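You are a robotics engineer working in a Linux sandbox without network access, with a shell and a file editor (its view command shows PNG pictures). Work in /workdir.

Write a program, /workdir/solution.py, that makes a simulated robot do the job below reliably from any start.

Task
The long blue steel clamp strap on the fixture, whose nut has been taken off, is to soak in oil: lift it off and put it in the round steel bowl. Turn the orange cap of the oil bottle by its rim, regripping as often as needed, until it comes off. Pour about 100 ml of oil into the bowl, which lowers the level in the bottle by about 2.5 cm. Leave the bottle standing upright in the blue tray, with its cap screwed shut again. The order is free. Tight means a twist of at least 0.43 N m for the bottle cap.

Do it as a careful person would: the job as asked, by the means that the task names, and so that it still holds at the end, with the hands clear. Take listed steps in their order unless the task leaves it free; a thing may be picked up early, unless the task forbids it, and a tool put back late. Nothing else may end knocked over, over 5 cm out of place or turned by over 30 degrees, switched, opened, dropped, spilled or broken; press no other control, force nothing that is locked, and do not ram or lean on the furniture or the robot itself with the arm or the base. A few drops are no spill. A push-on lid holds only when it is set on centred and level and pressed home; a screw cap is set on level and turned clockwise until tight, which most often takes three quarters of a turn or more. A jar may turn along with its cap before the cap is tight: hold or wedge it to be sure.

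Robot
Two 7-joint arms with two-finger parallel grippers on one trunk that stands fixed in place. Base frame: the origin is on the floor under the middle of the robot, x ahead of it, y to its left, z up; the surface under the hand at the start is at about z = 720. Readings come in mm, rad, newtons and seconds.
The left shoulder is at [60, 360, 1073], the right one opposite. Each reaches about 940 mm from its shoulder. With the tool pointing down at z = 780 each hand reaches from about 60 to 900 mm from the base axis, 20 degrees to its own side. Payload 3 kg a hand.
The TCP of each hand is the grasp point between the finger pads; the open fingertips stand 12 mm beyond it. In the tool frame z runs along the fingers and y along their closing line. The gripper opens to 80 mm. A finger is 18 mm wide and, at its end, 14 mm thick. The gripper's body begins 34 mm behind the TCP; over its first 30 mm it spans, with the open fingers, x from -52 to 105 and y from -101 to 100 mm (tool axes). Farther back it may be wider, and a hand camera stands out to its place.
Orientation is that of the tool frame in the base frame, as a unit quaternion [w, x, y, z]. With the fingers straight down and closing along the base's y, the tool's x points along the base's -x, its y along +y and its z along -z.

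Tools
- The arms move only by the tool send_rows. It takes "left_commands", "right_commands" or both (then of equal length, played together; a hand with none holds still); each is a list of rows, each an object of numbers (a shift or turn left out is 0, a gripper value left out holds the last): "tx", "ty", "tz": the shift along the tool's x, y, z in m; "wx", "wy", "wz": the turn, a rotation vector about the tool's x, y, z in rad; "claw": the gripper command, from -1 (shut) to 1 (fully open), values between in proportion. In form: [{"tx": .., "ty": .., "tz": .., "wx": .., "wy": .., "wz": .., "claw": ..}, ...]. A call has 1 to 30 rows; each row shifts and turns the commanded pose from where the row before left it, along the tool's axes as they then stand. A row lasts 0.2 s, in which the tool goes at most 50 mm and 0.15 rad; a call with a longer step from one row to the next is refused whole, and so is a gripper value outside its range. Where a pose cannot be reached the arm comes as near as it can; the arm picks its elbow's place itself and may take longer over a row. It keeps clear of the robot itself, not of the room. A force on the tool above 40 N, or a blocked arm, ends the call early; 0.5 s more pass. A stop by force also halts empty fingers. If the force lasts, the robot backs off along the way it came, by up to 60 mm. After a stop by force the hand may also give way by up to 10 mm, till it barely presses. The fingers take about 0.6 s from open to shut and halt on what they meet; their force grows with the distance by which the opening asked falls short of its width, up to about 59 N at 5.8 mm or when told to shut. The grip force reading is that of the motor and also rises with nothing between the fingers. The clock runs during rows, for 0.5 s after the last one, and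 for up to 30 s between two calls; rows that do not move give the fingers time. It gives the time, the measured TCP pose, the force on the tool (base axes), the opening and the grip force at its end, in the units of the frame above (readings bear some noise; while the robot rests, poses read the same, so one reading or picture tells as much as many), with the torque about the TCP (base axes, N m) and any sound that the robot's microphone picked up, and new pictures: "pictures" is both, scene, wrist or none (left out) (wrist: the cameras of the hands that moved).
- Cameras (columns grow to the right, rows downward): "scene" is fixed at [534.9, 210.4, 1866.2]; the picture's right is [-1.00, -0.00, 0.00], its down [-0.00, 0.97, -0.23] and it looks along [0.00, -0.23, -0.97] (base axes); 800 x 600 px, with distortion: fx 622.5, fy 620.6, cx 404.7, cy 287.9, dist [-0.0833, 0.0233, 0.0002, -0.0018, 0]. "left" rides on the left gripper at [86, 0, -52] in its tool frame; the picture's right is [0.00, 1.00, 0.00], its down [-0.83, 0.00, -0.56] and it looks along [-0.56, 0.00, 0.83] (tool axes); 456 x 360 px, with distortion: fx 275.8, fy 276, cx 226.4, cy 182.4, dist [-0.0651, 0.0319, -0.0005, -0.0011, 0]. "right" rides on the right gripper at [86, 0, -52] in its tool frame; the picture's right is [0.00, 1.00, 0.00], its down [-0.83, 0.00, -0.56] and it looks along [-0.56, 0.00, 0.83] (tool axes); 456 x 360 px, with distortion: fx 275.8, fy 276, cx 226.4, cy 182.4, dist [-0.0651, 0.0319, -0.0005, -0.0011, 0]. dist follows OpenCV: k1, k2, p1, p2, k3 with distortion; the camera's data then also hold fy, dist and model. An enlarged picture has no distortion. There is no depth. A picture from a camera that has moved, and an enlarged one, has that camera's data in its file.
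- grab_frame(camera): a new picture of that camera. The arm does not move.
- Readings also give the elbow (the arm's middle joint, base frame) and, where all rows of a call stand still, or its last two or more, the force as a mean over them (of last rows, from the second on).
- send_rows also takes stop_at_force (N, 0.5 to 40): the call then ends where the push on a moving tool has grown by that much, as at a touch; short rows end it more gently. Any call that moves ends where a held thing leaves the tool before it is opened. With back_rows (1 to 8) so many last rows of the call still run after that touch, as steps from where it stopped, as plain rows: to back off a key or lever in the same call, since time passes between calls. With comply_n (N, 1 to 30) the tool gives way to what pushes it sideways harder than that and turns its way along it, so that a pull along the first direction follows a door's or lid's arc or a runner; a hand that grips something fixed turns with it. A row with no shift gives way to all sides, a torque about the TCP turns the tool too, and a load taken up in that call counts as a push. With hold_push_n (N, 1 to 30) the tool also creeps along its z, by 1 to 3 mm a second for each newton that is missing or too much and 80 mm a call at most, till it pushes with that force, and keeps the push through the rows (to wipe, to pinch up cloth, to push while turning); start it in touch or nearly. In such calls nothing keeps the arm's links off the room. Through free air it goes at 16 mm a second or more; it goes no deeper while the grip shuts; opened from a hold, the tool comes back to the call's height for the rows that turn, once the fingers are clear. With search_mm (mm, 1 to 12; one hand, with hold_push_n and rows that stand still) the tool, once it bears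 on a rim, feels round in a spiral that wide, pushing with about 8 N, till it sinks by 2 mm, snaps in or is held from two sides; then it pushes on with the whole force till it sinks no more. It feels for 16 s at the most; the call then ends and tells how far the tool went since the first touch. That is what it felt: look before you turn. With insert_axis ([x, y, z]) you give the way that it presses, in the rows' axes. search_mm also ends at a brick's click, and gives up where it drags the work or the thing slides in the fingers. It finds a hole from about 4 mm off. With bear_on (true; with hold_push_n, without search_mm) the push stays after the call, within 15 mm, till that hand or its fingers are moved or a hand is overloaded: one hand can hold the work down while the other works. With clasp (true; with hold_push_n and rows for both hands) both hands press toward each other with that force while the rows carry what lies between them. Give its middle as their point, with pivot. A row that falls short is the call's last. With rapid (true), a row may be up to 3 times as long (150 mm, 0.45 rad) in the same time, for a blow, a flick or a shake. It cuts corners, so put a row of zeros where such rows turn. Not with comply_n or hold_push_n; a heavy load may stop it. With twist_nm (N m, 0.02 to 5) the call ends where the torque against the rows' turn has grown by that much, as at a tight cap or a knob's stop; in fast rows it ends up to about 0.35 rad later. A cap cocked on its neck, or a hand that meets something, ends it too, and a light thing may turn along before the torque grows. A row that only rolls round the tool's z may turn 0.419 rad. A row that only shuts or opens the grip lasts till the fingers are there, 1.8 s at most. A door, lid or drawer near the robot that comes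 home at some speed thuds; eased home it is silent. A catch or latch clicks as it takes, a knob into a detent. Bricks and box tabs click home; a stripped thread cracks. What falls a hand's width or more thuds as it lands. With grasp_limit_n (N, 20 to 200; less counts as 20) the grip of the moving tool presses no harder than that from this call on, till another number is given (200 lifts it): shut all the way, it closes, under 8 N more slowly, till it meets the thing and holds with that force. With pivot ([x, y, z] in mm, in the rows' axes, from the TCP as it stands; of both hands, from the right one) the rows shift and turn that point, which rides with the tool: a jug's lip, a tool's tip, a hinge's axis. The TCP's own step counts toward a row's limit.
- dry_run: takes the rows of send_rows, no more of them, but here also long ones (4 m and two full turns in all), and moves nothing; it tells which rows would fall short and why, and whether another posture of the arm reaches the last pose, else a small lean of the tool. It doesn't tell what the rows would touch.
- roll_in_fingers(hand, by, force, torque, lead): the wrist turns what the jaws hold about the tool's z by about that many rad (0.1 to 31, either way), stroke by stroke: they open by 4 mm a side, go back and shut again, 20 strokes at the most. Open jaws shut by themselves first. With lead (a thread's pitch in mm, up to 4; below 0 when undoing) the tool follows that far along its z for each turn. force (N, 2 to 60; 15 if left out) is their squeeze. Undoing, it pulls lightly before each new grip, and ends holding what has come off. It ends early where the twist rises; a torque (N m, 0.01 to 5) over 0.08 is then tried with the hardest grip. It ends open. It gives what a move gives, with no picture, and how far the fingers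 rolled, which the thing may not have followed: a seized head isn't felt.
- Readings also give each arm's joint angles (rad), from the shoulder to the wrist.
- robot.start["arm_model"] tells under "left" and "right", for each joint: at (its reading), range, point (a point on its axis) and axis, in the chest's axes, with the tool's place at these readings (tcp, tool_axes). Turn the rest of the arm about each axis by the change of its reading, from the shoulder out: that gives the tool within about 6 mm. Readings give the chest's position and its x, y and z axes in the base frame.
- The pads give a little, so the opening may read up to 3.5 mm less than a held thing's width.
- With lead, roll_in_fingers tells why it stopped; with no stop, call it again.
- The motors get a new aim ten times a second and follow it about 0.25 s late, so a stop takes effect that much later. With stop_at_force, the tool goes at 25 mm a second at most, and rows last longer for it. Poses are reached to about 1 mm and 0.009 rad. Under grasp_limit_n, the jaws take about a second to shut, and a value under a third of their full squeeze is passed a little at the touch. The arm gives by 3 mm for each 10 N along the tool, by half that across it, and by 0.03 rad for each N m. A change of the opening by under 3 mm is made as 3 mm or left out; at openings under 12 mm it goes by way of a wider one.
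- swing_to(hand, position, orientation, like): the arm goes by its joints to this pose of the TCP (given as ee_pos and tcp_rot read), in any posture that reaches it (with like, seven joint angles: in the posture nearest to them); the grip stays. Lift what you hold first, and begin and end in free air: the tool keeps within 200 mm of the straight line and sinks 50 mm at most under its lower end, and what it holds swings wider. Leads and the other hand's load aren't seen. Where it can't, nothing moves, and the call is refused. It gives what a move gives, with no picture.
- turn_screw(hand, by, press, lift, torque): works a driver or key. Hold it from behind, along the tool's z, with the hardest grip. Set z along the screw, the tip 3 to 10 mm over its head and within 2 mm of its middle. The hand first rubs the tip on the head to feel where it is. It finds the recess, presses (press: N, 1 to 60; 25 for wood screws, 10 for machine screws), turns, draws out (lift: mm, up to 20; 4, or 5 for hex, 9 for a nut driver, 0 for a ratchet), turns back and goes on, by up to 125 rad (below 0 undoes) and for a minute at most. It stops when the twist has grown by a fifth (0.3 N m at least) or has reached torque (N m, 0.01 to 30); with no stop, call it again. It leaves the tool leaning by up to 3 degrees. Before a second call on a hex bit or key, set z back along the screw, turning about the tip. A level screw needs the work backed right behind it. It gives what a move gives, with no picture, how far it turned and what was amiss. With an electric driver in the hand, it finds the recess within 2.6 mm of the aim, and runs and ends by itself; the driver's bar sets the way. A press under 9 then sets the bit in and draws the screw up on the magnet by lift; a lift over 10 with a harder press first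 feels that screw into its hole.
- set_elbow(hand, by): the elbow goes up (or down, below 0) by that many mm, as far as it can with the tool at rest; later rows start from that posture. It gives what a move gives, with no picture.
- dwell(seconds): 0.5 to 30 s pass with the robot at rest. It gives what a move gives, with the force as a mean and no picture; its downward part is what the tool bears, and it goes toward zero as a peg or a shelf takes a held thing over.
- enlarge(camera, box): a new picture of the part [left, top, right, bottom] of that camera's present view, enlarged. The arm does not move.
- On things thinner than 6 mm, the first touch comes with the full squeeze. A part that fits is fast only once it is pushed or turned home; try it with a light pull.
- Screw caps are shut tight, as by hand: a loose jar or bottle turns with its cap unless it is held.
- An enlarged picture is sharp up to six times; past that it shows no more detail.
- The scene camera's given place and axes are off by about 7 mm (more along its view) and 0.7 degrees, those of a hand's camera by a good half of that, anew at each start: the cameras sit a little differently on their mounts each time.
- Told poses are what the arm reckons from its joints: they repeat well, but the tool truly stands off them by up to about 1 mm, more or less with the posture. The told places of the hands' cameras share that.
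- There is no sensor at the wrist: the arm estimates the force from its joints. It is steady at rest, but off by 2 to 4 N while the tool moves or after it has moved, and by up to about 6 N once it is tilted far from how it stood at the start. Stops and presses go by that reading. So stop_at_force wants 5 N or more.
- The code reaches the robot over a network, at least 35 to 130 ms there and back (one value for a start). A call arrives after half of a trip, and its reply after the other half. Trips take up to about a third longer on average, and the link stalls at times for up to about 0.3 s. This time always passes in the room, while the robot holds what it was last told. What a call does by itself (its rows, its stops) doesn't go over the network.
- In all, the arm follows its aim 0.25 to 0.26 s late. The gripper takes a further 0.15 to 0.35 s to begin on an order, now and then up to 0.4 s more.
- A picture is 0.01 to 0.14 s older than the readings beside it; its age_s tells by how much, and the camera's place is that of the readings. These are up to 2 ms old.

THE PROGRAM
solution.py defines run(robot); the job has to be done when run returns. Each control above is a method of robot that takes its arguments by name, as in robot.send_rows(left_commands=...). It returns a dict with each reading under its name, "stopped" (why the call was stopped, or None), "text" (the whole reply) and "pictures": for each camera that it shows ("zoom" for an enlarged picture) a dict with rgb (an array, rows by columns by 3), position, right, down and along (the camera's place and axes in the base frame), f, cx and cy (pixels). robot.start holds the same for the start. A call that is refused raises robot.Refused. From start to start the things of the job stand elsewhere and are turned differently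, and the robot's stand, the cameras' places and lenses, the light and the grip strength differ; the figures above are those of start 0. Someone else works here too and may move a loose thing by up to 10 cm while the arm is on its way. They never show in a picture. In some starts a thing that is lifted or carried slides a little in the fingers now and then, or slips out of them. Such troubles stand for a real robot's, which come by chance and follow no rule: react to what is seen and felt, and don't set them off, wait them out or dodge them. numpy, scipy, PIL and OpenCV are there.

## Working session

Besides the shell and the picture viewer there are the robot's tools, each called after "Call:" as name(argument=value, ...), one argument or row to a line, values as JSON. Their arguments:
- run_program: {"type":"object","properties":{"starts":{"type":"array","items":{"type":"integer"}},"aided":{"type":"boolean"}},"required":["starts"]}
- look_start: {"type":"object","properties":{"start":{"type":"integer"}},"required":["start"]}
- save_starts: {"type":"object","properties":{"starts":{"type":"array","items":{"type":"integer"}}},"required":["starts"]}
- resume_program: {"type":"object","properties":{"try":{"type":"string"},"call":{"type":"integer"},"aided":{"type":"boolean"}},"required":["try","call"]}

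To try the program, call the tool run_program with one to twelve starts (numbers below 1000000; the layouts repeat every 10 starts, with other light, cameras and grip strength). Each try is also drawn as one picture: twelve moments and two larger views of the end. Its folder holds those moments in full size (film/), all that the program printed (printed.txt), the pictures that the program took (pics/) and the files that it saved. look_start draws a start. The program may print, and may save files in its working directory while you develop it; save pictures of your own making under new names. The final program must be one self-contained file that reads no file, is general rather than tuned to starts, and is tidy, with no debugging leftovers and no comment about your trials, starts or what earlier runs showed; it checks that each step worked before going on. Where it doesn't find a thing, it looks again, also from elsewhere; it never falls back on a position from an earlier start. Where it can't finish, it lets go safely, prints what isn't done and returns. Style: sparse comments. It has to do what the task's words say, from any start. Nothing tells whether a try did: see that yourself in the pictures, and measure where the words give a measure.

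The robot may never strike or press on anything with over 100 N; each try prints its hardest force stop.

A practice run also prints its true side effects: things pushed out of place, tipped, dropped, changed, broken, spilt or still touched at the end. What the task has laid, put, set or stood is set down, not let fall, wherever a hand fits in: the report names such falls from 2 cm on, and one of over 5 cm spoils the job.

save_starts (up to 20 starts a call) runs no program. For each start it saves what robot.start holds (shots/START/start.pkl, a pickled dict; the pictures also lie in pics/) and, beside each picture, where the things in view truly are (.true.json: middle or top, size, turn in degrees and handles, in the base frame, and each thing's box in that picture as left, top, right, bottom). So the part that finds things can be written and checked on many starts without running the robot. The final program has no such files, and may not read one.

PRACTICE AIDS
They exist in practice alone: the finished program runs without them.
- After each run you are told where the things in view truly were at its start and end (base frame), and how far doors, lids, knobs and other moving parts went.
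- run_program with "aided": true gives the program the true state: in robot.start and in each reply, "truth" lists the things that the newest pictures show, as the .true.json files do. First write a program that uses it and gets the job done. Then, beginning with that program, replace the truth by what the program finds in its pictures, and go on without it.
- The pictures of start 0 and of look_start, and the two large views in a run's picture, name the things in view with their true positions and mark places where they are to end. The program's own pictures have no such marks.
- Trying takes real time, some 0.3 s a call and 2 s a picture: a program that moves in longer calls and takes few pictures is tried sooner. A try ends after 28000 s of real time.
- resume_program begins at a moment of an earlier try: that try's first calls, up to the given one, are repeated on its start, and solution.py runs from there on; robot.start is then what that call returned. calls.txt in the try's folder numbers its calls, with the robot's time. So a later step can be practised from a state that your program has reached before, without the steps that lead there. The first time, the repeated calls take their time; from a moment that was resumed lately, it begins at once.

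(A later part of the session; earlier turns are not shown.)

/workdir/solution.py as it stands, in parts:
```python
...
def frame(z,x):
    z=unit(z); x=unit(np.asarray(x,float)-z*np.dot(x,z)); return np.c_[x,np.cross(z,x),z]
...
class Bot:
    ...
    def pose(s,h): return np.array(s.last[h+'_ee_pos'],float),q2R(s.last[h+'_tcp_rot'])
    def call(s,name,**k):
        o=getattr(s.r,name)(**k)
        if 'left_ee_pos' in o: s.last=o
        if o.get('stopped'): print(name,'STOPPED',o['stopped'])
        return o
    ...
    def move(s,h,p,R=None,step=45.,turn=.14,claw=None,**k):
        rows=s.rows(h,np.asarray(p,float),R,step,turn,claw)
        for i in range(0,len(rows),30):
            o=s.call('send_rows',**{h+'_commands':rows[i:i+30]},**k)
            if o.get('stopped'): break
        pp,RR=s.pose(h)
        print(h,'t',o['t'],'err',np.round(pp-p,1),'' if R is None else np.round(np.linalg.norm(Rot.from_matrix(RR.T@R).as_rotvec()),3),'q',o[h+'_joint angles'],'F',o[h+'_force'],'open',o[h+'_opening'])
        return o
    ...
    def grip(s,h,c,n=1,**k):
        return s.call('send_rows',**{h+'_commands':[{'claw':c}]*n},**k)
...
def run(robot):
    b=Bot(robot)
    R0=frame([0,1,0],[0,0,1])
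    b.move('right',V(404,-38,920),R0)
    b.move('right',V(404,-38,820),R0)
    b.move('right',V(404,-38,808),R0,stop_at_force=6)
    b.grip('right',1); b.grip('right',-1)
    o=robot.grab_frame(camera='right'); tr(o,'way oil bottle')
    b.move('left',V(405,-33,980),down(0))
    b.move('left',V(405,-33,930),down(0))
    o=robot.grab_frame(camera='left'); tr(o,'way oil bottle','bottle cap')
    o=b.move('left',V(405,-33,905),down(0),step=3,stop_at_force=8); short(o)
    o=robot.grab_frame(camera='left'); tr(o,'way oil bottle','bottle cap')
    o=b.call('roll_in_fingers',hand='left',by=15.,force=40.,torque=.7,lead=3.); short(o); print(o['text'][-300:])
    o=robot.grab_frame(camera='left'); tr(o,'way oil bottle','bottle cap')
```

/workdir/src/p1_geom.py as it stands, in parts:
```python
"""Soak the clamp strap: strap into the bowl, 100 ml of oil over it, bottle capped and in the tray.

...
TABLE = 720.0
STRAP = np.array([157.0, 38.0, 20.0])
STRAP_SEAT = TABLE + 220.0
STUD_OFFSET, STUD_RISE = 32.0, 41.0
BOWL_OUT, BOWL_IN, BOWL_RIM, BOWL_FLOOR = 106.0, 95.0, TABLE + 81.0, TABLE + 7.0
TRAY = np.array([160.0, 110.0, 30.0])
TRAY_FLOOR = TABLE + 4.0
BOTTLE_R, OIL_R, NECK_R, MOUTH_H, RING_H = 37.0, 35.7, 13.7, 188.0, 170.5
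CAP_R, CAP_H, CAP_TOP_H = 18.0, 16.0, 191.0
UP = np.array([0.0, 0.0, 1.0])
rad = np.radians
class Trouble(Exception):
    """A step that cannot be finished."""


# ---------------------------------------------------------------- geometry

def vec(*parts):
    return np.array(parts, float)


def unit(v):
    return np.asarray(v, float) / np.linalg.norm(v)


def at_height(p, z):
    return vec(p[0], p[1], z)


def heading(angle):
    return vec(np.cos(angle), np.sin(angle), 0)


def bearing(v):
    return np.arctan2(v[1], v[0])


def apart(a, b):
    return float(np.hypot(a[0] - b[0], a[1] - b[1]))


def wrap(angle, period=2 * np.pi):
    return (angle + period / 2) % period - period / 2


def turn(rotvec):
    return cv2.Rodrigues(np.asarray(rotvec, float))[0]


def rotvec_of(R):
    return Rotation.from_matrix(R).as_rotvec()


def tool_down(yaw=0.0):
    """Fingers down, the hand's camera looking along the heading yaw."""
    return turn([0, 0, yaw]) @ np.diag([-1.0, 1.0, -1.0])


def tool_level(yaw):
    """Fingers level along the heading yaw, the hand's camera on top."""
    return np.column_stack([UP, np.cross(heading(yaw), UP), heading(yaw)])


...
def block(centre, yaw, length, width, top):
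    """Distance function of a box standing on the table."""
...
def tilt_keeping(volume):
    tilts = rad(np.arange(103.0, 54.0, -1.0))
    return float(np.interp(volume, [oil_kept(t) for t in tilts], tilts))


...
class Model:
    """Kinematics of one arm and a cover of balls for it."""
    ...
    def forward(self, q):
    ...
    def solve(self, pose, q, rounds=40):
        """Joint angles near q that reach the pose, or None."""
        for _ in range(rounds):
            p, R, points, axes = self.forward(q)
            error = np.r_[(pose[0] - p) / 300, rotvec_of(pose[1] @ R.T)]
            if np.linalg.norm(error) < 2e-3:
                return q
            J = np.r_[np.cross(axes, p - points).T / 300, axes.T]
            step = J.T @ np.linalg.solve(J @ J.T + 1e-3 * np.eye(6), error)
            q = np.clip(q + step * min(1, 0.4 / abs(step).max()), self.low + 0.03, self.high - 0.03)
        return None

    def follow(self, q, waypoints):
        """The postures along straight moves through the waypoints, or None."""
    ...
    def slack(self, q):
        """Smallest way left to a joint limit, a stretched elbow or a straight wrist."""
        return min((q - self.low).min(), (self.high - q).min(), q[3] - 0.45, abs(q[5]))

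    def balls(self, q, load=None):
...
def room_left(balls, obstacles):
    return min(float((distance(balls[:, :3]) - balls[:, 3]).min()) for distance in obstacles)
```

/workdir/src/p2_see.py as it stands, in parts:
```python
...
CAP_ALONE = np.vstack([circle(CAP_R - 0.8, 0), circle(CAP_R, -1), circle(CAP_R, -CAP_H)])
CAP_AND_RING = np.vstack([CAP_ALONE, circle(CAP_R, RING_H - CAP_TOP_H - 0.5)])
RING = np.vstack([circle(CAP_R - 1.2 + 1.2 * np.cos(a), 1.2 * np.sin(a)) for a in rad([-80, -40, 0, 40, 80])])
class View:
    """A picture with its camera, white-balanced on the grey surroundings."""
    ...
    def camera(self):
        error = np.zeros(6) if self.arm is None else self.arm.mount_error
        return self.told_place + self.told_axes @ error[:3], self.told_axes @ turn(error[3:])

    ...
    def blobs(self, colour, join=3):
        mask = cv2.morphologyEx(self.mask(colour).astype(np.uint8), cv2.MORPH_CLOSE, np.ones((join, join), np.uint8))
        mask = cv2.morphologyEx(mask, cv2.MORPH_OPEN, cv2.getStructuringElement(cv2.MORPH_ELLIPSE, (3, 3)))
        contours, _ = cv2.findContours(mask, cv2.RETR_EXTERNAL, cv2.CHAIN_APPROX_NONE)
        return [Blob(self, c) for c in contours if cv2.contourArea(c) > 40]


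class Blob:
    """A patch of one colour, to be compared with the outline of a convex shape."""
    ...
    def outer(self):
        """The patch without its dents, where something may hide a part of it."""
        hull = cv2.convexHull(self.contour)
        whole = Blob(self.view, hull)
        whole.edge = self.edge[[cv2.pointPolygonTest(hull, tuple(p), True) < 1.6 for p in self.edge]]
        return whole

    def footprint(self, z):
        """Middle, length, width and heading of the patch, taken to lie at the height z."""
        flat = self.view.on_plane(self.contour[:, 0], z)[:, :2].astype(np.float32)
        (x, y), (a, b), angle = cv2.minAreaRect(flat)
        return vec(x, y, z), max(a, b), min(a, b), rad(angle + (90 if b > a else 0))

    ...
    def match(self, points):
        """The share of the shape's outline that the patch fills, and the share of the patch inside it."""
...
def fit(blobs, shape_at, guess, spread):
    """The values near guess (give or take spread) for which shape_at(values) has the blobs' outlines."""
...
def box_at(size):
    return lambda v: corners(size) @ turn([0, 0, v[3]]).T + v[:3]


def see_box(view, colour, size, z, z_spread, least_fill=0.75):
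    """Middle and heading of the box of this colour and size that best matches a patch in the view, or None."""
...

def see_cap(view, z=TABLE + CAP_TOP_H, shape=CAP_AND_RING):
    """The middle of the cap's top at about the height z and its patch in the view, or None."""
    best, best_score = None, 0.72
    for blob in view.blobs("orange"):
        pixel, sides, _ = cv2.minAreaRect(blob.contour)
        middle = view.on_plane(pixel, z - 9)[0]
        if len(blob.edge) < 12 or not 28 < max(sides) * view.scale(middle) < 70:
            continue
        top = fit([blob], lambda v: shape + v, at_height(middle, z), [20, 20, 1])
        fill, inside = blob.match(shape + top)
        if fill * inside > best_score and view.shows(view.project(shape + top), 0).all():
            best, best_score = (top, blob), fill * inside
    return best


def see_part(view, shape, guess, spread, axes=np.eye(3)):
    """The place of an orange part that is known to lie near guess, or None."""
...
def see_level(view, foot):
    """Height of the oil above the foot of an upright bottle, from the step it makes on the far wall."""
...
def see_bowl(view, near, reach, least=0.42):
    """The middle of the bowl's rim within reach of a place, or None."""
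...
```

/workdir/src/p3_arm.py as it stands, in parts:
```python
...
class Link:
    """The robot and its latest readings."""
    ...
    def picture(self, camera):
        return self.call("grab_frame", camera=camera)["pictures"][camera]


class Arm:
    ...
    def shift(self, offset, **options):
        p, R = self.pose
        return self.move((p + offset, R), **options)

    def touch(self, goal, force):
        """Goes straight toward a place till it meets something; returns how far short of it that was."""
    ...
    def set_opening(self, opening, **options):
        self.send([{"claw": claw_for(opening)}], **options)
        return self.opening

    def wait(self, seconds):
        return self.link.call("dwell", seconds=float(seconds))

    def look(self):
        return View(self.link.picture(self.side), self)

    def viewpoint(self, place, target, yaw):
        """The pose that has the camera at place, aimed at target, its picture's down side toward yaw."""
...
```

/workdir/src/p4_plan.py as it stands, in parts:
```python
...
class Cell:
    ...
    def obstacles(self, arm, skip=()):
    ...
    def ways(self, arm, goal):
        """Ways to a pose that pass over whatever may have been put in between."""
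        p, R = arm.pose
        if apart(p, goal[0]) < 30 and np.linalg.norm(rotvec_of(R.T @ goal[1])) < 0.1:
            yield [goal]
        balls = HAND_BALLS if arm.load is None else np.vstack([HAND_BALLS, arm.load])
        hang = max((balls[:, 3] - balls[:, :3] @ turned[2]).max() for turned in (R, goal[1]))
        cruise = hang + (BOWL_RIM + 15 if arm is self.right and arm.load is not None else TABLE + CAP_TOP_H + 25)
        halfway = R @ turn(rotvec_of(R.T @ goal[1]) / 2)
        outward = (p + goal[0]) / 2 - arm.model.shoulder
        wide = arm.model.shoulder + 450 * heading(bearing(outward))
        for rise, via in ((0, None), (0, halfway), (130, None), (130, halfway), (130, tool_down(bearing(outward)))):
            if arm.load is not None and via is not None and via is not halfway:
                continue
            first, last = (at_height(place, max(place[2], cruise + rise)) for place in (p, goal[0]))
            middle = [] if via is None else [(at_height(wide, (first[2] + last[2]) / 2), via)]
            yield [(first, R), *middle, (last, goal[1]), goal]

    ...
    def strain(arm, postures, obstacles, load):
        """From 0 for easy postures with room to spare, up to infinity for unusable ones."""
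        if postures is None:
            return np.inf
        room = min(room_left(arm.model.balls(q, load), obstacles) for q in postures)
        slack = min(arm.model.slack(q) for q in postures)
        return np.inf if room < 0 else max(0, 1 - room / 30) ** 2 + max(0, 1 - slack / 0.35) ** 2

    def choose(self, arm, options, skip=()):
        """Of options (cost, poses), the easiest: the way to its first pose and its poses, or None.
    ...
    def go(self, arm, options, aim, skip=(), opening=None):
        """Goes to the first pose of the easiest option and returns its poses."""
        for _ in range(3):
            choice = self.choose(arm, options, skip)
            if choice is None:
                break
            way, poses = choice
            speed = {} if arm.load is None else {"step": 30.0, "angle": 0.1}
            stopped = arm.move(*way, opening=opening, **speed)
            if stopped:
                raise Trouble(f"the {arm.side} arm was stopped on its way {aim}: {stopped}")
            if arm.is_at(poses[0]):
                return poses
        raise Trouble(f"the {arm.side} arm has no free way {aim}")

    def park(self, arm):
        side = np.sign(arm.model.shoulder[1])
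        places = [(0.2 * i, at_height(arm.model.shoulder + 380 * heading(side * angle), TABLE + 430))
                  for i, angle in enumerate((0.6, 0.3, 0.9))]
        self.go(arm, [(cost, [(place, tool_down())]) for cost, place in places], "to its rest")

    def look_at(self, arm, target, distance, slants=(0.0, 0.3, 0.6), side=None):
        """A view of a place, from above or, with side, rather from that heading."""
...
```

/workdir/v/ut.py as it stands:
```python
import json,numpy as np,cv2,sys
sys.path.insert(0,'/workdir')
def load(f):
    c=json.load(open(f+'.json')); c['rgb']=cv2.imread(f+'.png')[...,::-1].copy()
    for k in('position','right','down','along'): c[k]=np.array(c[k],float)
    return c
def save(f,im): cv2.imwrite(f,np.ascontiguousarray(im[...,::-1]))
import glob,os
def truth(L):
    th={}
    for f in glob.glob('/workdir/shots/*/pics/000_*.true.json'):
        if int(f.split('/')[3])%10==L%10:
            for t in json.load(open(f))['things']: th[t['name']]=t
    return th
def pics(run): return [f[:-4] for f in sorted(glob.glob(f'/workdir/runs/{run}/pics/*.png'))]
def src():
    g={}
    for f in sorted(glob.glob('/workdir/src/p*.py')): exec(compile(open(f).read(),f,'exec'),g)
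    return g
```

```bash
cd /workdir; cat > src/p5_job.py <<'E'
# ---------------------------------------------------------------- the job

TRIES = 4
STRAP_GRIP, STRAP_DEPTH = 22.0, 18.5
GRIP_H, GRIP_SHORT, CAP_GRIP_H = 98.0, 6.0, 187.5
DOSE, ML_PER_MM = 100.0, 4.0
BOTTLE_BALLS = np.array([[x, 0, GRIP_SHORT, r] for x, r in ((-64, 42), (-28, 40), (8, 40), (45, 29), (80, 22))])
CAP_BALLS = np.array([[0, 0, 4, 20.0]])
HEADINGS = rad(np.arange(-30, 215, 15))


class Job(Cell):
    def __init__(self, robot):
        super().__init__(robot)
        self.foot_in_hand = vec(-GRIP_H, 0, GRIP_SHORT)
        self.to_do = ["strap in the bowl", "cap off", "oil poured", "cap screwed shut", "bottle in the tray"]

    # ---- finding things

    def search(self, name, see, near=None, first=None):
        """Looks for a thing with the scene camera, then with the free hands from one place after another."""
        found = see(first or View(self.link.picture("scene")))
        places = [vec(x, y, TABLE) for x in (380, 640) for y in range(-640, 500, 220)]
        for place in sorted(places, key=lambda place: apart(place, vec(380, 0) if near is None else near)):
            arm = self.left if place[1] > -150 or self.right.load is not None else self.right
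            if found is not None:
                break
            if arm is self.right and self.left.pose[0][1] < 250:
                self.park(self.left)
            elif arm is self.left and self.right.load is None and self.right.pose[0][1] > -350:
                self.park(self.right)
            try:
                found = see(self.look_at(arm, place, 520))
            except NoWay:
                continue
        if found is None:
            raise Trouble(f"the {name} was not found")
        return found

    def find_bottle(self, first=None):
        self.bottle = at_height(self.search("bottle", see_cap, self.bottle, first)[0], TABLE)

    def find_bowl(self, first=None):
        self.bowl = self.search("bowl", lambda view: see_bowl(view, vec(400, 50), 480), self.bowl, first)

    def find_tray(self, first=None):
        self.tray = self.search("tray", see_tray, self.tray if self.tray is not None else vec(380, -400), first)

    def find_strap(self, first=None):
        self.strap = self.search("strap", see_strap, vec(800, 120), first)

    def measure_bowl(self):
        for _ in range(TRIES):
            found = see_bowl(self.look_at(self.left, self.bowl, 330), self.bowl, 140)
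            if found is not None:
                self.bowl = found
                return
            self.find_bowl()
        raise Trouble("the bowl was not seen from close by")

    def calibrate(self, arm):
        """Three views of the cap give its place and how the hand's camera sits."""
        for _ in range(TRIES):
            arm.mount_error, sights = np.zeros(6), []
            for distance, swing in ((270, -1.1), (190, 0.0), (135, 1.1)):
                top = self.bottle + (CAP_TOP_H - 8) * UP
                sight = see_cap(self.look_at(arm, top, distance, (0.55, 0.3, 0.0), bearing(arm.model.shoulder - top) + swing))
                if sight is None:
                    self.find_bottle()
                    break
                self.bottle = at_height(sight[0], TABLE)
                sights.append(sight[1])
            else:
                top = calibrate(sights, self.bottle)
                if max(np.median(abs(blob.gaps(CAP_AND_RING + top))) for blob in sights) < 1.5:
                    self.bottle = at_height(top, TABLE)
                    return
        raise Trouble("the cap was not seen from close by")

    def survey(self):
        self.park(self.right)
        self.park(self.left)
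        scene = View(self.link.picture("scene"))
        for find in (self.find_bottle, self.find_bowl, self.find_tray, self.find_strap):
            find(scene)
        self.calibrate(self.right)
        self.park(self.right)
        self.calibrate(self.left)
        self.measure_bowl()

    # ---- the strap

    def strap_grip(self, swivel, lean, offset=np.inf):
        """The hand's pose on the strap once this is swivelled on its stud, at most offset beside where it lies."""
        centre, yaw = self.strap[:3], self.strap[3]
        lever = STUD_OFFSET + STRAP_GRIP
        side = min(lever * np.sin(swivel), offset)
        place = centre + (STUD_OFFSET - lever * np.cos(swivel)) * heading(yaw) - side * heading(yaw + np.pi / 2)
        return at_height(place, STRAP_SEAT + STRAP_DEPTH), tool_down(yaw + swivel + np.pi) @ turn([0, lean, 0])

    def lift_strap(self):
        """Takes the strap off its stud; returns the lower edge of its slotted end in the tool frame."""
        arm = self.left
        for _ in range(TRIES):
            options = {}
            for swivel in rad([0, 8, 14, 19, 23, 27, 31]):
                for lean in rad([32, 38, 44]):
                    (p, R), grip = self.strap_grip(swivel, lean, 8), self.strap_grip(swivel, lean)
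                    poses = [(p - 110 * R[:, 2], R), (p, R), grip, (grip[0] + 60 * UP, R)]
                    options[swivel, lean] = (3 * swivel + 0.5 * lean, poses)
            poses = self.go(arm, options.values(), "to the strap", ["fixture"], opening=80)
            swivel, lean = next(key for key, option in options.items() if option[1] is poses)
            seen = see_strap(arm.look())
            if seen is None:
                self.find_strap()
                continue
            moved = apart(seen, self.strap) > 6 or abs(seen[3] - self.strap[3]) > 0.06
            self.strap = seen
            if moved:
                continue
            (p, R), grip = self.strap_grip(swivel, lean, 8), self.strap_grip(swivel, lean)
            arm.move((p - 45 * R[:, 2], R))
            if arm.touch(p, 8) < 3:
                arm.move(grip, step=3.0)
                if abs(arm.set_opening(0) - STRAP[1]) < 5:
                    stopped = arm.shift((STUD_RISE + 16) * UP, step=5.0)
                    if not stopped and abs(arm.opening - STRAP[1]) < 5:
                        along, up = vec(np.cos(lean), 0, np.sin(lean)), vec(np.sin(lean), 0, -np.cos(lean))
                        arm.load = np.array([[*((STRAP_GRIP + s) * along - 8.5 * up), 22] for s in range(-64, 65, 32)])
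                        arm.shift(60 * (UP * 0.3 - heading(self.strap[3] + np.pi / 2)), step=15.0)
                        return (STRAP_GRIP + STRAP[0] / 2) * along - STRAP_DEPTH * up
                    arm.touch(grip[0], 15)
                arm.set_opening(80)
            arm.move(poses[0], step=15.0)
        raise Trouble("the strap could not be lifted")

    def lower_strap(self, edge):
        """The hand is wider than the bowl, so the strap's end goes down first and the strap swings level."""
        arm, length = self.left, np.linalg.norm(edge)

        def stage(R, share):
            drop = edge[2] + share * (BOWL_RIM - 31 - BOWL_FLOOR - edge[2])
            out = 66 + 10 * share - np.sqrt(length ** 2 - drop ** 2)
            return at_height(self.bowl, BOWL_FLOOR + drop) + out * R[:, 0], R

        for _ in range(TRIES):
            options = []
            for yaw in rad(np.arange(-180, 180, 20)):
                (p, R), low = stage(tool_down(yaw), 0), stage(tool_down(yaw), 1)
                options.append((0.0, [(p + 130 * UP, R), low]))
            R = self.go(arm, options, "to the bowl", ["bowl", "load"])[0][1]
            seen = see_bowl(arm.look(), self.bowl, 130, 0.33)
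            if seen is None:
                self.measure_bowl()
                continue
            moved, self.bowl = apart(seen, self.bowl), seen
            if moved > 12:
                continue
            p = stage(R, 0)[0]
            arm.move((p + 100 * UP, R), (p + 85 * UP, R), step=20.0)
            if arm.touch(p - 10 * UP, 9) > 35:
                arm.move((p + 130 * UP, R))
                continue
            if arm.move(*(stage(R, share) for share in (0.35, 0.7, 1.0)), step=3.0):
                raise Trouble("the strap jammed in the bowl")
            arm.set_opening(62)
            arm.load = None
            arm.shift(170 * UP, step=25.0)
            return
        raise Trouble("the strap could not be lowered into the bowl")

    def soak_strap(self):
        self.lower_strap(self.lift_strap())
        view = self.look_at(self.left, self.bowl, 300)

    # ---- the bottle

    def hand_at(self, foot, yaw):
        """The right hand's pose that has the held bottle upright with its foot at a place."""
        R = tool_level(yaw)
        return foot - R @ self.foot_in_hand, R

    def measure_hold(self):
        """Finds by the neck's ring where the bottle sits in the right hand; returns the view and the bottle's foot."""
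        arm = self.right
        if arm.opening < 2 * BOTTLE_R - 8:
            raise Trouble("the bottle has left the hand")
        view, (p, R) = arm.look(), arm.pose
        ring = see_part(view, RING, p + R @ self.foot_in_hand + RING_H * UP, [3, 3, 10])
        if ring is not None:
            self.foot_in_hand = R.T @ (ring - RING_H * UP - p)
        return view, p + R @ self.foot_in_hand

    def grip_bottle(self):
        arm = self.right
        self.foot_in_hand = vec(-GRIP_H, 0, GRIP_SHORT)
        for _ in range(TRIES):
            options = []
            for yaw in HEADINGS:
                p, R = self.hand_at(self.bottle, yaw)
                poses = [(p - 105 * R[:, 2] + 135 * UP, R), (p - 80 * R[:, 2] + 70 * UP, R), (p - 60 * R[:, 2], R), (p, R)]
                options.append((0.15 * abs(yaw - np.pi / 2), poses))
            poses = self.go(arm, options, "to the bottle", ["bottle"], opening=80)
            for i in (0, 1):
                if i and arm.move(poses[1], step=15.0):
                    break
                sight = see_cap(arm.look())
                if sight is None:
                    break
                moved, self.bottle = apart(sight[0], self.bottle), at_height(sight[0], self.bottle[2])
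                if moved > 10:
                    break
            else:
                p, R = self.hand_at(self.bottle, bearing(poses[0][1][:, 2]))
                arm.move((p - 60 * R[:, 2], R), step=15.0)
                if arm.touch(p, 7) < 4:
                    if abs(arm.set_opening(0) - 2 * BOTTLE_R) < 4:
                        arm.load = BOTTLE_BALLS
                        return
                    arm.set_opening(80)
                arm.move(poses[2], step=15.0)
            arm.move(poses[0], step=20.0)
            if sight is None:
                self.park(arm)
                self.find_bottle()
        raise Trouble("the bottle could not be gripped")

    def lift_bottle(self):
        self.right.shift(12 * UP, step=4.0)
        self.right.shift(88 * UP, step=15.0)
        self.measure_hold()

    def hover_bottle(self, foot, aim):
        """Carries the bottle to above a place; returns the hand's heading there."""
        options = []
        for yaw in HEADINGS:
            p, R = self.hand_at(foot, yaw)
            options.append((0.1 * abs(yaw - np.pi / 2), [(p + 105 * UP, R), (p, R), (p - 70 * R[:, 2], R)]))
        return bearing(self.go(self.right, options, aim, ["load"])[0][1][:, 2])

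    def stand_bottle(self, foot, yaw):
        """Lowers the bottle onto a place and lets it settle; false if it met something else."""
        arm = self.right
        self.measure_hold()
        p, R = self.hand_at(foot, yaw)
        arm.move((p + 45 * UP, R), step=15.0)
        if abs(arm.touch(p - 8 * UP, 6) - 8) > 7:
            arm.move((p + 105 * UP, R), step=15.0)
            return False
        arm.set_opening(80)
        self.bottle = foot
        return True

    def leave_bottle(self):
        arm = self.right
        arm.load = None
        back = -arm.pose[1][:, 2]
        arm.shift(70 * back, step=12.0)
        arm.shift(20 * back + 140 * UP, step=25.0)

    # ---- the cap

    def over_neck(self, height):
        """Brings the left hand over the held bottle, with its fingers clear of the other hand's camera."""
        side = bearing(self.right.pose[1][:, 2])
        p = self.bottle + CAP_GRIP_H * UP
        options = [(0.3 * abs(swing), [(p + height * UP, tool_down(yaw + swing)), (p + 15 * UP, tool_down(yaw + swing))])
                   for yaw in (side, side + np.pi) for swing in (0, 0.4, -0.4, 0.8, -0.8)]
        return self.go(self.left, options, "to the cap", ["arm"])[0][1]

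    def grip_cap(self):
        """Sets the open left fingers round the cap."""
        arm = self.left
        if arm.opening > 56 or arm.opening < 48:
            arm.set_opening(52)
        R = self.over_neck(55)
        sight = see_cap(arm.look())
        if sight is None:
            raise Trouble("the cap was not seen on the held bottle")
        self.bottle = at_height(sight[0], self.bottle[2])
        p = self.bottle + CAP_GRIP_H * UP
        arm.move((p + 30 * UP, R), step=15.0)
        if arm.touch(p, 8) > 3:
            raise Trouble("the fingers did not get round the cap")

    def unscrew_cap(self):
        arm = self.left
        self.grip_cap()
        for _ in range(TRIES):
            reply = self.link.call("roll_in_fingers", hand="left", by=-15.0, force=40.0, torque=1.5, lead=-3.0)
            if "come off" in (reply["stopped"] or ""):
                break
        else:
            raise Trouble("the cap does not come off")
        arm.load = CAP_BALLS
        arm.shift(12 * UP, step=3.0)
        arm.shift(50 * UP, step=15.0)
        self.cap_in_hand()

    def cap_in_hand(self, view=None):
        """The middle of the held cap's top in the left tool frame."""
        arm = self.left
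        p, R = arm.pose
        axes = R @ np.diag([-1.0, 1.0, -1.0])
        top = see_part(view or arm.look(), CAP_ALONE, p - 3.5 * R[:, 2], [4, 1, 4], axes)
        if arm.opening < 2 * CAP_R - 6 or top is None:
            raise Trouble("the cap has left the hand")
        return R.T @ (top - p)

    def screw_cap(self):
        arm = self.left
        R = self.over_neck(55)
        view = arm.look()
        held = self.cap_in_hand(view)
        ring = see_part(view, RING, self.bottle + RING_H * UP, [10, 10, 1])
        if ring is None:
            raise Trouble("the bottle's neck was not seen")
        self.bottle = at_height(ring, self.bottle[2])
        p = self.bottle + CAP_TOP_H * UP - R @ held
        arm.move((p + 28 * UP, R), step=10.0)
        arm.touch(p, 8)
        arm.load = None
        for _ in range(TRIES):
            reply = self.link.call("roll_in_fingers", hand="left", by=15.0, force=40.0, torque=0.6, lead=3.0)
            if "twist" in (reply["stopped"] or ""):
                break
        arm.shift(50 * UP, step=15.0)
        self.grip_cap()
        reply = self.link.call("roll_in_fingers", hand="left", by=3.0, force=59.0, torque=0.7, lead=3.0)
        arm.shift(60 * UP, step=15.0)
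        view = arm.look()

    # ---- pouring

    def watch_bowl(self, least=0.3):
        arm = self.left
        seen = see_bowl(arm.look(), self.bowl, 130, least)
        if seen is None:
            return False
        moved, self.bowl = apart(seen, self.bowl), seen
        return moved < 12

    def pour(self):
        arm = self.right
        options = []
        for side in rad([20, 45, 70, 95, 120, -5]):
            place = self.bowl + 250 * heading(side) + 260 * UP
            options.append((0.2 * abs(side - 1.2), [self.left.viewpoint(place, self.bowl + 70 * heading(side + np.pi), side + np.pi)]))
        self.go(self.left, options, "to watch the bowl")
        self.watch_bowl()
        self.lift_bottle()
        first = volume = None
        ease, ahead = 0.009, None
        for _ in range(8):
            poses = self.to_bowl()
            arm.wait(1.5)
            level = see_level(*self.measure_hold())
            if level is None:
                raise Trouble("the oil's level was not seen")
            before, volume = volume, ML_PER_MM * (level - 3)
            first = first or volume
            goal = first - DOSE
            if volume - goal < 4:
                return
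            if ahead and before - volume > 8:
                kept, seconds = ahead
                ease = 2 * ((volume - kept) ** -0.5 - (before - kept) ** -0.5) / seconds if volume > kept + 5 else 2 * ease
            wanted = (volume - goal) * (0.7 if before is None else 1.0)
            kept = max(volume - wanted - 55, 20)
            seconds = 2 * ((volume - wanted - kept) ** -0.5 - (volume - kept) ** -0.5) / ease
            self.tip(poses, tilt_keeping(volume + 70), tilt_keeping(kept), seconds)
            ahead = kept, seconds
        raise Trouble("the dose was not reached")

    def to_bowl(self):
        options = []
        reach = MOUTH_H + self.foot_in_hand[0]
        height = BOWL_RIM + 14 + max(102, np.hypot(self.foot_in_hand[0], BOTTLE_R))
        for yaw in HEADINGS:
            for sign in (-1, 1):
                R = tool_level(yaw)
                p = at_height(self.bowl, height) - sign * reach * R[:, 1] - GRIP_SHORT * R[:, 2]
                turned = abs(wrap(yaw - bearing(self.right.pose[1][:, 2])))
                options.append((0.1 * turned, [(p, R), (p, R @ turn([0, 0, sign * rad(100)]))]))
        return self.go(self.right, options, "to the bowl")

    def tip(self, poses, start, tilt, seconds):
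        arm, (p, R) = self.right, poses[0]
        axis = unit(rotvec_of(R.T @ poses[1][1]))
        arm.move((p, R @ turn(start * axis)), angle=0.09)
        self.watch_bowl()
        arm.move((p, R @ turn(tilt * axis)), angle=0.035)
        arm.wait(np.clip(seconds - 1.6, 0.5, 30))
        arm.move((p, R @ turn(start * axis)), (p, R), angle=0.08)

    # ---- putting away

    def put_away(self):
        self.park(self.left)
        self.lift_bottle()
        for _ in range(TRIES):
            yaw = self.hover_bottle(at_height(self.tray, TRAY_FLOOR), "to the tray")
            seen = see_tray(self.watch(self.tray), self.tray)
            if seen is None:
                self.find_tray()
                continue
            moved, self.tray = apart(seen, self.tray), seen
            if moved < 15 and self.stand_bottle(at_height(self.tray, TRAY_FLOOR), yaw):
                self.leave_bottle()
                return
        raise Trouble("the bottle could not be set into the tray")

    def watch(self, target):
        """A view of a place from the left hand, as near as it gets."""
        options = []
        side = bearing(self.left.model.shoulder - target)
        for slant in (0.55, 0.7, 0.85, 1.0):
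            for swing in (0.0, -0.35, -0.7, 0.35):
                place = at_height(target, TABLE + 420) + 400 * np.tan(slant) * heading(side + swing)
                options.append((slant + 0.1 * abs(swing), [self.left.viewpoint(place, target[:3], side + swing + np.pi)]))
        self.go(self.left, options, "to look")
        return self.left.look()

    def work(self):
        self.survey()
        self.soak_strap()
        self.to_do.remove("strap in the bowl")
        self.park(self.left)
        self.grip_bottle()
        self.unscrew_cap()
        self.to_do.remove("cap off")
        self.pour()
        self.to_do.remove("oil poured")
        yaw = self.hover_bottle(self.bottle, "to its place")
        if not self.stand_bottle(self.bottle, yaw):
            raise Trouble("the bottle could not be set down")
        self.right.set_opening(0)
        self.screw_cap()
        self.to_do.remove("cap screwed shut")
        self.put_away()
        self.to_do.remove("bottle in the tray")
        self.park(self.left)
        self.park(self.right)


def run(robot):
    job = Job(robot)
    try:
        job.work()
    except (Trouble, robot.Refused) as trouble:
        print(f"Stopped: {trouble}. Not done: {', '.join(job.to_do)}.")
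E
python3 - <<'E'
p='/workdir/src/p1_geom.py'; s=open(p).read()
s=s.replace('''    """A step that cannot be finished."""
''','''    """A step that cannot be finished."""


class NoWay(Trouble):
    """An arm cannot get to any of the poses offered."""
''')
open(p,'w').write(s)
p='/workdir/src/p4_plan.py'; s=open(p).read()
s=s.replace('raise Trouble(f"the {arm.side} arm has no free way','raise NoWay(f"the {arm.side} arm has no free way')
open(p,'w').write(s)
p='/workdir/src/p2_see.py'; s=open(p).read()
s=s.replace('''def see_cap(view''','''def see_strap(view):
    """Middle of the strap on its seat and the heading of its slotted end, or None."""
    found = see_box(view, "violet", STRAP, STRAP_SEAT + STRAP[2] / 2, 1)
    return None if found is None else np.r_[found[:3], wrap(found[3] + np.pi / 2, np.pi) - np.pi / 2]


def see_tray(view, near=None):
    """Middle and heading of the tray, or None; if it is expected near a place, a part of it may be hidden."""
    if near is None:
        return see_box(view, "blue", TRAY, TABLE + TRAY[2] / 2, 1)
    parts = [blob.contour for blob in view.blobs("blue", 5) if apart(blob.footprint(near[2])[0], near) < 200]
    if parts:
        blob = Blob(view, np.vstack(parts)).outer()
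        found = fit([blob], box_at(TRAY), near, [30, 30, 1, 0.3])
        fill, inside = blob.match(box_at(TRAY)(found))
        if fill > 0.7 and inside > 0.92:
            return found
    return see_tray(view)


def see_cap(view''',1)
open(p,'w').write(s)
E
cat > build.py <<'E'
import sys,glob
s=''.join(open(f).read().rstrip('\n')+'\n\n\n' for f in sorted(glob.glob('/workdir/src/p*.py'))).rstrip('\n')+'\n'
for extra in sys.argv[1:]: s+='\n\n'+open(f'/workdir/{extra}.py').read()
open('/workdir/solution.py','w').write(s); print(len(s.splitlines()),'lines')
E
cat > v/fake.py <<'E'
# kinematic stub: tests the planning with perfect perception
import sys,pickle,time; sys.path.insert(0,'/workdir/v')
from ut import *
g=src(); globals().update(g)
np.set_printoptions(precision=1,suppress=True,linewidth=200)
class Fake:
    class Refused(Exception): pass
    def __init__(s,L,rng=None,amp=0):
        s.start=pickle.load(open(f'/workdir/shots/{L}/start.pkl','rb')); s.r={k:v for k,v in s.start.items()}
        s.m={h:Model(s.start,h) for h in('left','right')}; th=truth(L); s.rows=0; s.calls=0; s.pics=0; s.slack=9; s.short=0
        s.strap=np.r_[th['long stop strap']['centre'],rad(-79)]
        for _ in range(1000):
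            d=lambda: np.r_[rng.uniform(-amp,amp,2),0] if amp else 0
            s.bottle=at_height(th['way oil bottle']['centre'],720)+d(); s.bowl=at_height(th['rinse bowl']['centre'],801)+d()
            s.tray=np.r_[at_height(th['nut tray']['top'],735)+d(),rad(th['nut tray']['yaw'])]
            T=block(s.tray,s.tray[3],160,110,2000)
            if not amp or (apart(s.bottle,s.bowl)>150 and T(s.bottle[None])[0]>42 and T(s.bowl[None])[0]>110 and s.bottle[0]>230 and s.bowl[0]>270 and s.tray[0]>250): break
    def pub(s,h,q):
        p,R=s.m[h].forward(q)[:2]; x,y,z,w=Rotation.from_matrix(R).as_quat()
        s.r.update({h+'_ee_pos':list(p),h+'_tcp_rot':[w,x,y,z],h+'_joint angles':list(q)})
    def send_rows(s,left_commands=None,right_commands=None,stop_at_force=None,**k):
        h='left' if left_commands else 'right'; rows=left_commands or right_commands; assert len(rows)<=30
        q=np.array(s.r[h+'_joint angles']); p,R=s.m[h].forward(q)[:2]; s.calls+=1; stopped=None
        for r in rows:
            t=np.array([r.get(k,0) for k in('tx','ty','tz')])*1000; w=np.array([r.get(k,0) for k in('wx','wy','wz')])
            assert np.linalg.norm(t)<=50 and np.linalg.norm(w)<=.15
            p=p+R@t; R=R@turn(w); s.rows+=1
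            if stop_at_force and h=='right' and t[0]<-.5 and p[2]<720+98+(4 if apart(p,s.tray)<20 else 0): stopped='force'; break
            n=s.m[h].solve((p,R),q)
            if n is None: s.short+=1; print('   SHORT',h,p,q)
            else: q=n; s.slack=min(s.slack,s.m[h].slack(q))
            if 'claw' in r: s.r[h+'_opening']=(r['claw']+1)*40 if r['claw']>-1 else (73 if h=='right' else 37)
        s.pub(h,q); return dict(s.r,stopped=stopped)
    def dwell(s,seconds): return dict(s.r,stopped=None)
    def grab_frame(s,camera): s.pics+=1; return {'pictures':{camera:None}}
    def roll_in_fingers(s,hand,by,**k):
        s.r['left_opening']=35 if by<0 else 52; s.q_roll=s.r['left_joint angles']
        return dict(s.r,stopped='come off' if by<0 else 'twist')
class B:
    def gaps(s,p): return np.zeros(3)
def test(L,rng=None,amp=0,verbose=False):
    f=Fake(L,rng,amp); lev=iter([87,70,62,62,62])
    g.update(View=lambda *a:'v',see_cap=lambda v,*a,**k:(f.bottle+191*UP,B()),see_bowl=lambda *a,**k:f.bowl,see_tray=lambda *a,**k:f.tray,see_strap=lambda *a,**k:f.strap,
      calibrate=lambda *a:f.bottle+191*UP,see_part=lambda v,sh,guess,*a,**k:guess,see_level=lambda *a:next(lev))
    g['Job'].strap_in_bowl=lambda *a,**k:True
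    job=g['Job'](f); log=[]; choose=job.choose
    def ch(arm,options,skip=()):
        t=time.time(); c=choose(arm,options,skip); fr=sys._getframe(2).f_code.co_name
        if c:
            qs=arm.model.follow(arm.joints,c[0]); s1=job.strain(arm,qs,job.obstacles(arm),arm.load); s2=job.strain(arm,arm.model.follow(qs[-1],c[1][1:]),job.obstacles(arm,skip),None if 'load' in skip else arm.load) if len(c[1])>1 else 0
            R=c[1][0][1]
            if verbose or max(s1,s2)>.7: log.append('%s:%s %.2f/%.2f az%.0f el%.0f'%(arm.side[0],fr,s1,s2,np.degrees(bearing(R[:,2] if R[2,2]>-.99 else -R[:,0])),np.degrees(np.arcsin(np.clip(R[2,2],-1,1)))))
        else: log.append(f'{arm.side[0]}:{fr} NONE')
        return c
    job.choose=ch; t=time.time()
    try: job.work(); res='ok'
    except g['Trouble'] as e: res='FAIL '+str(e)
    print(L,res,'bot',f.bottle[:2],'bowl',f.bowl[:2],'tray',f.tray[:2],f'calls {f.calls} rows {f.rows} pics {f.pics} slack {f.slack:.2f} {time.time()-t:.0f}s','|',' ; '.join(log),flush=True)
if __name__=='__main__':
    from multiprocessing import Pool
    amp=float(sys.argv[1]); n=int(sys.argv[2]); vb=len(sys.argv)>3
    def one(i): test(i%10,np.random.default_rng(i),amp,vb)
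    with Pool(8) as P: P.map(one,range(n) if not vb else map(int,sys.argv[3:]),1)
E
nproc; OMP_NUM_THREADS=1 timeout 550 python3 v/fake.py 0 10 2>&1 | cut -c1-400 | tail -40
```

```text
2
1 FAIL the left arm has no free way to its rest bot [308. -84.] bowl [302. 174.] tray [ 304. -245.] calls 61 rows 609 pics 26 slack 0.00 45s | l:lower_strap 0.83/1.11 az20 el-90 ; l:park NONE
8 FAIL the left arm has no free way to the bowl bot [249. -17.] bowl [307. 270.] tray [ 280. -254.] calls 17 rows 190 pics 9 slack 0.30 4s | l:lower_strap NONE
multiprocessing.pool.RemoteTraceback: 
"""
Traceback (most recent call last):
  File "/workdir/v/fake.py", line 62, in one
    def one(i): test(i%10,np.random.default_rng(i),amp,vb)
                ~~~~^^^^^^^^^^^^^^^^^^^^^^^^^^^^^^^^^^^^^^
  File "/workdir/v/fake.py", line 56, in test
    try: job.work(); res='ok'
         ~~~~~~~~^^
  File "/workdir/src/p5_job.py", line 440, in work
    self.put_away()
    ~~~~~~~~~~~~~^^
  File "/workdir/src/p5_job.py", line 403, in put_away
    seen = see_tray(self.watch(self.tray), self.tray)
                    ~~~~~~~~~~^^^^^^^^^^^
  File "/workdir/src/p5_job.py", line 416, in watch
    side = bearing(self.left.model.shoulder - target)
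                   ~~~~~~~~~~~~~~~~~~~~~~~~~^~~~~~~~
ValueError: operands could not be broadcast together with shapes (3,) (4,) 
"""

The above exception was the direct cause of the following exception:

Traceback (most recent call last):
  File "/workdir/v/fake.py", line 63, in <module>
    with Pool(8) as P: P.map(one,range(n) if not vb else map(int,sys.argv[3:]),1)
                       ~~~~~^^^^^^^^^^^^^^^^^^^^^^^^^^^^^^^^^^^^^^^^^^^^^^^^^^^^^
ValueError: operands could not be broadcast together with shapes (3,) (4,) 
```

```bash
cd /workdir; python3 - <<'E'
p='/workdir/src/p1_geom.py'; s=open(p).read()
s=s.replace('''            step = J.T @ np.linalg.solve(J @ J.T + 1e-3 * np.eye(6), error)
            q = np.clip(q + step * min(1, 0.4 / abs(step).max()), self.low + 0.03, self.high - 0.03)
''','''            for _ in range(2):
                step = J.T @ np.linalg.solve(J @ J.T + 1e-3 * np.eye(6), error)
                J[:, ((q <= self.low + 0.03) & (step < 0)) | ((q >= self.high - 0.03) & (step > 0))] = 0
            q = np.clip(q + step * min(1, 0.4 / abs(step).max()), self.low + 0.03, self.high - 0.03)
''')
open(p,'w').write(s)
p='/workdir/src/p5_job.py'; s=open(p).read()
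a=s.index("        def stage(R, share):"); b=s.index("            seen = see_bowl(arm.look(), self.bowl, 130, 0.33)")
s=s[:a]+'''        def stage(yaw, lean, share):
            first = -(turn([0, lean, 0]) @ edge)[2] * -1
            lean = lean * (1 - share / 2)
            least = BOWL_RIM + 3 + 28 * np.sin(lean) - 34 * np.cos(lean) - BOWL_FLOOR
            drop = max(first + share * (least - first), least)
            out = 66 + 10 * share - np.sqrt(length ** 2 - drop ** 2)
            return at_height(self.bowl, BOWL_FLOOR + drop) - out * heading(yaw), tool_down(yaw) @ turn([0, lean, 0])

        for _ in range(TRIES):
            options = {}
            for yaw in rad(np.arange(-180, 180, 20)):
                for lean in rad([0, 9, 18]):
                    p, R = stage(yaw, lean, 0)
                    options[yaw, lean] = (2 * lean, [(p + 130 * UP, R), (p, R), stage(yaw, lean, 1)])
            poses = self.go(arm, options.values(), "to the bowl", ["bowl", "load"])
            yaw, lean = next(key for key, option in options.items() if option[1] is poses)
'''+s[b:]
s=s.replace("first = -(turn([0, lean, 0]) @ edge)[2] * -1","first = (turn([0, lean, 0]) @ edge)[2]")
s=s.replace("            p = stage(R, 0)[0]\n","            p, R = stage(yaw, lean, 0)\n").replace("stage(R, share) for","stage(yaw, lean, share) for")
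s=s.replace("if arm.touch(p - 10 * UP, 9) > 35:","if arm.touch(at_height(p, max(p[2] - 10, stage(yaw, lean, 0.3)[0][2])), 9) > 35:")
s=s.replace("side = bearing(self.left.model.shoulder - target)\n        for slant","side = bearing(self.left.model.shoulder - target[:3])\n        for slant")
open(p,'w').write(s)
E
sed -i 's/Pool(8)/Pool(2)/' v/fake.py; OMP_NUM_THREADS=1 timeout 550 python3 v/fake.py 0 10 2>&1 | cut -c1-400 | tail -40
```

```text
1 FAIL the left arm has no free way to its rest bot [308. -84.] bowl [302. 174.] tray [ 304. -245.] calls 62 rows 602 pics 26 slack 0.16 13s | l:park NONE
0 ok bot [404. -33.] bowl [426. 147.] tray [ 340. -175.] calls 73 rows 713 pics 29 slack 0.20 14s | 
3 ok bot [ 366. -226.] bowl [311.   8.] tray [ 361. -627.] calls 73 rows 755 pics 29 slack 0.19 12s | 
2 ok bot [421.  41.] bowl [482. 356.] tray [ 394. -267.] calls 73 rows 743 pics 29 slack 0.21 14s | 
5 FAIL the left arm has no free way to its rest bot [346. -95.] bowl [388. 211.] tray [ 407. -336.] calls 61 rows 612 pics 26 slack 0.23 12s | l:park NONE
4 ok bot [253.  98.] bowl [461. 163.] tray [ 411. -406.] calls 75 rows 794 pics 29 slack 0.20 14s | 
6 FAIL the left arm has no free way to its rest bot [ 299. -250.] bowl [343.  35.] tray [ 287. -673.] calls 61 rows 626 pics 26 slack 0.23 12s | l:park NONE
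7 ok bot [ 457. -127.] bowl [382. 255.] tray [ 396. -382.] calls 73 rows 745 pics 29 slack 0.21 13s | 
8 FAIL the left arm has no free way to its rest bot [249. -17.] bowl [307. 270.] tray [ 280. -254.] calls 61 rows 620 pics 26 slack 0.03 15s | l:lower_strap 0.35/0.72 az160 el-72 ; l:park NONE
9 ok bot [ 321. -121.] bowl [322. 109.] tray [ 351. -352.] calls 73 rows 736 pics 29 slack 0.23 15s | 
```

```bash
cd /workdir; cat > /tmp/d.py <<'E'
import sys; sys.path.insert(0,'/workdir/v')
from fake import *
import fake
old=g['Cell'].choose
def ch(self,arm,options,skip=()):
    options=list(options); c=old(self,arm,options,skip)
    if c is None:
        print('NONE',arm.side,arm.pose[0],arm.joints, self.right.joints)
        for way in self.ways(arm,options[0][1][0]):
            qs=arm.model.follow(arm.joints,way)
            if qs is None: print(' ik'); continue
            obs=self.obstacles(arm)
            print(' ',[(int(min(room_left(arm.model.balls(q,arm.load),[o]) for q in qs))) for o in obs],[int(room_left(arm.model.balls(q,arm.load),obs)) for q in qs])
    return c
g['Cell'].choose=ch
test(int(sys.argv[1]),np.random.default_rng(int(sys.argv[1])),float(sys.argv[2]))
E
python3 /tmp/d.py 5 0 | cut -c1-250
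```

```text
NONE left [346.  -95.  967.5] [ 1.5  0.1 -0.5  2.2  0.1  0.8 -3.2] [-0.   0.7  0.2  2.4  1.2  1.5  0.2]
 ik
 ik
 ik
 ik
 ik
5 FAIL the left arm has no free way to its rest bot [346. -95.] bowl [388. 211.] tray [ 407. -336.] calls 61 rows 612 pics 26 slack 0.23 11s | l:park NONE
```

```bash
cd /workdir; python3 - <<'E'
p='/workdir/src/p4_plan.py'; s=open(p).read()
a=s.index("        for rise, via in ((0, None)"); b=s.index("            first, last = (at_height")
s=s[:a]+'''        routes = [(0, None), (0, halfway), (0, turn(np.pi * UP) @ halfway), (130, None), (130, halfway)]
        if arm.load is None:
            routes.append((130, tool_down(bearing(outward))))
        for rise, via in routes:
'''+s[b:]
open(p,'w').write(s)
E
OMP_NUM_THREADS=1 timeout 570 python3 v/fake.py 80 50 2>&1 | grep -v 'ok.*| $' | cut -c1-300 | tail -40
```

```text
4 ok bot [323.9  99.8] bowl [537.2  95.9] tray [ 428.2 -425.8] calls 77 rows 872 pics 29 slack 0.03 19s | r:park 0.84/0.00 az-0 el-90
   SHORT left [326.5 315.6 809.8] [ 0.3  0.1 -0.1  3.   0.2  0.2  0. ]
8 ok bot [309.2  55.1] bowl [312.2 315.6] tray [ 252.7 -203.1] calls 74 rows 750 pics 29 slack 0.03 17s | l:lower_strap 0.42/0.80 az180 el-72
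   SHORT left [323.5 301.1 809.8] [ 0.3  0.1 -0.1  3.   0.2  0.2  0.1]
8 ok bot [231.   -1.7] bowl [309.2 301.1] tray [ 304.4 -195.9] calls 74 rows 749 pics 29 slack 0.03 17s | l:lower_strap 0.43/0.80 az180 el-72
```

```bash
cd /workdir; cat > dev.py <<'E'
import sys, traceback
np.set_printoptions(precision=1, suppress=True, linewidth=200)
_log = open("log.txt", "w")
_truth, _n = {}, [0]
def log(*a): print(*a, file=_log, flush=True)
def _where():
    names = [f.name for f in traceback.extract_stack() if hasattr(Job, f.name) and f.name not in ("work", "__init__")]
    return ">".join(names)
def _note(reply):
    for t in reply.get("truth") or []:
        if "centre" not in t: continue
        now = np.r_[t["centre"], t.get("yaw", 0) * 0, t.get("tilt", 0)]
        old = _truth.get(t["name"])
        if old is None and t["name"] in ("long stop strap", "rinse bowl", "way oil bottle", "bottle cap", "hardware tray") or old is not None and abs(now - old).max() > 0.9:
            log("      TRUE", t["name"], t["centre"], t.get("yaw"), t.get("tilt"))
        _truth[t["name"]] = now
_call = Link.call
def _logged(self, name, **k):
    if not _n[0]: _note(self.readings)
    _n[0] += 1
    r = _call(self, name, **k)
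    side = k.get("hand") or ("left" if "left_commands" in k else "right")
    if name == "grab_frame": log(_n[0], _where(), "PIC", k["camera"])
    else:
        extra = {a: b for a, b in r.items() if not a.startswith(("left_", "right_", "chest")) and a not in ("t", "text", "pictures", "truth") and b}
        log(_n[0], "%.0f" % r["t"], _where(), name[:4], side[0], r[side + "_ee_pos"], "o", r[side + "_opening"], "F", r.get(side + "_mean force") or r[side + "_force"], extra or "", r["text"][-260:] if name == "roll_in_fingers" else "")
    _note(r)
    return r
Link.call = _logged
def _wrap(name):
    f = globals()[name]
    def g(*a, **k):
        out = f(*a, **k)
        log("     ", name, out[0] if isinstance(out, tuple) else out if name not in ("see_strap", "see_tray") or out is None else out * [1, 1, 1, 57.3])
        return out
    globals()[name] = g
for _name in [n for n in list(globals()) if n.startswith("see_") and n != "see_box"] + ["calibrate"]: _wrap(_name)
_tip = Job.tip
def _tipped(self, *a):
    log("      tip", [round(float(x), 3) for x in a if np.isscalar(x)], "foot", self.foot_in_hand)
    return _tip(self, *a)
Job.tip = _tipped
_run = run
def run(robot):
    try: _run(robot)
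    except Exception:
        log(traceback.format_exc()); raise
E
python3 build.py dev
```

```text
1220 lines
```

Call:
run_program(
  starts=[0],
  aided=true,
)

```text
start 0: the program ran to its end; ended at 273 s after 102 calls; force stops 0; side effects: way oil/cap is still touched; picture: runs/008_start0/film.png
truly, at the start (base frame, mm): long stop strap middle [839.0, 120.0, 950.0], turned -79.0 degrees; rinse bowl middle [426.0, 147.0, 760.0], turned 173.0 degrees; way oil bottle middle [404.0, -33.0, 814.0], turned 90.0 degrees; nut tray top [340.0, -175.0, 724.0], turned -34.0 degrees; bottle cap middle [404.0, -33.0, 903.0], turned 90.0 degrees; spanner middle [503.0, -150.0, 725.0], turned -78.0 degrees; chip brush middle [643.0, -170.0, 728.0], turned -98.0 degrees; hardware tray middle [340.0, -175.0, 735.0], turned -34.0 degrees
truly, at the end (base frame, mm): long stop strap middle [423.0, 149.0, 734.0], turned 140.0 degrees; rinse bowl middle [426.0, 147.0, 760.0], turned 173.0 degrees; way oil bottle middle [393.0, -43.0, 817.0], turned 89.0 degrees; bottle cap middle [404.0, -40.0, 905.0], turned -5.0 degrees; hardware tray middle [340.0, -175.0, 735.0], turned -34.0 degrees; spanner middle [503.0, -150.0, 725.0], turned -78.0 degrees; chip brush middle [643.0, -170.0, 728.0], turned -98.0 degrees; ball-nose milling tool middle [675.0, 154.0, 750.0], turned 8.0 degrees
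Stopped: the bottle has left the hand. Not done: bottle in the tray.
```

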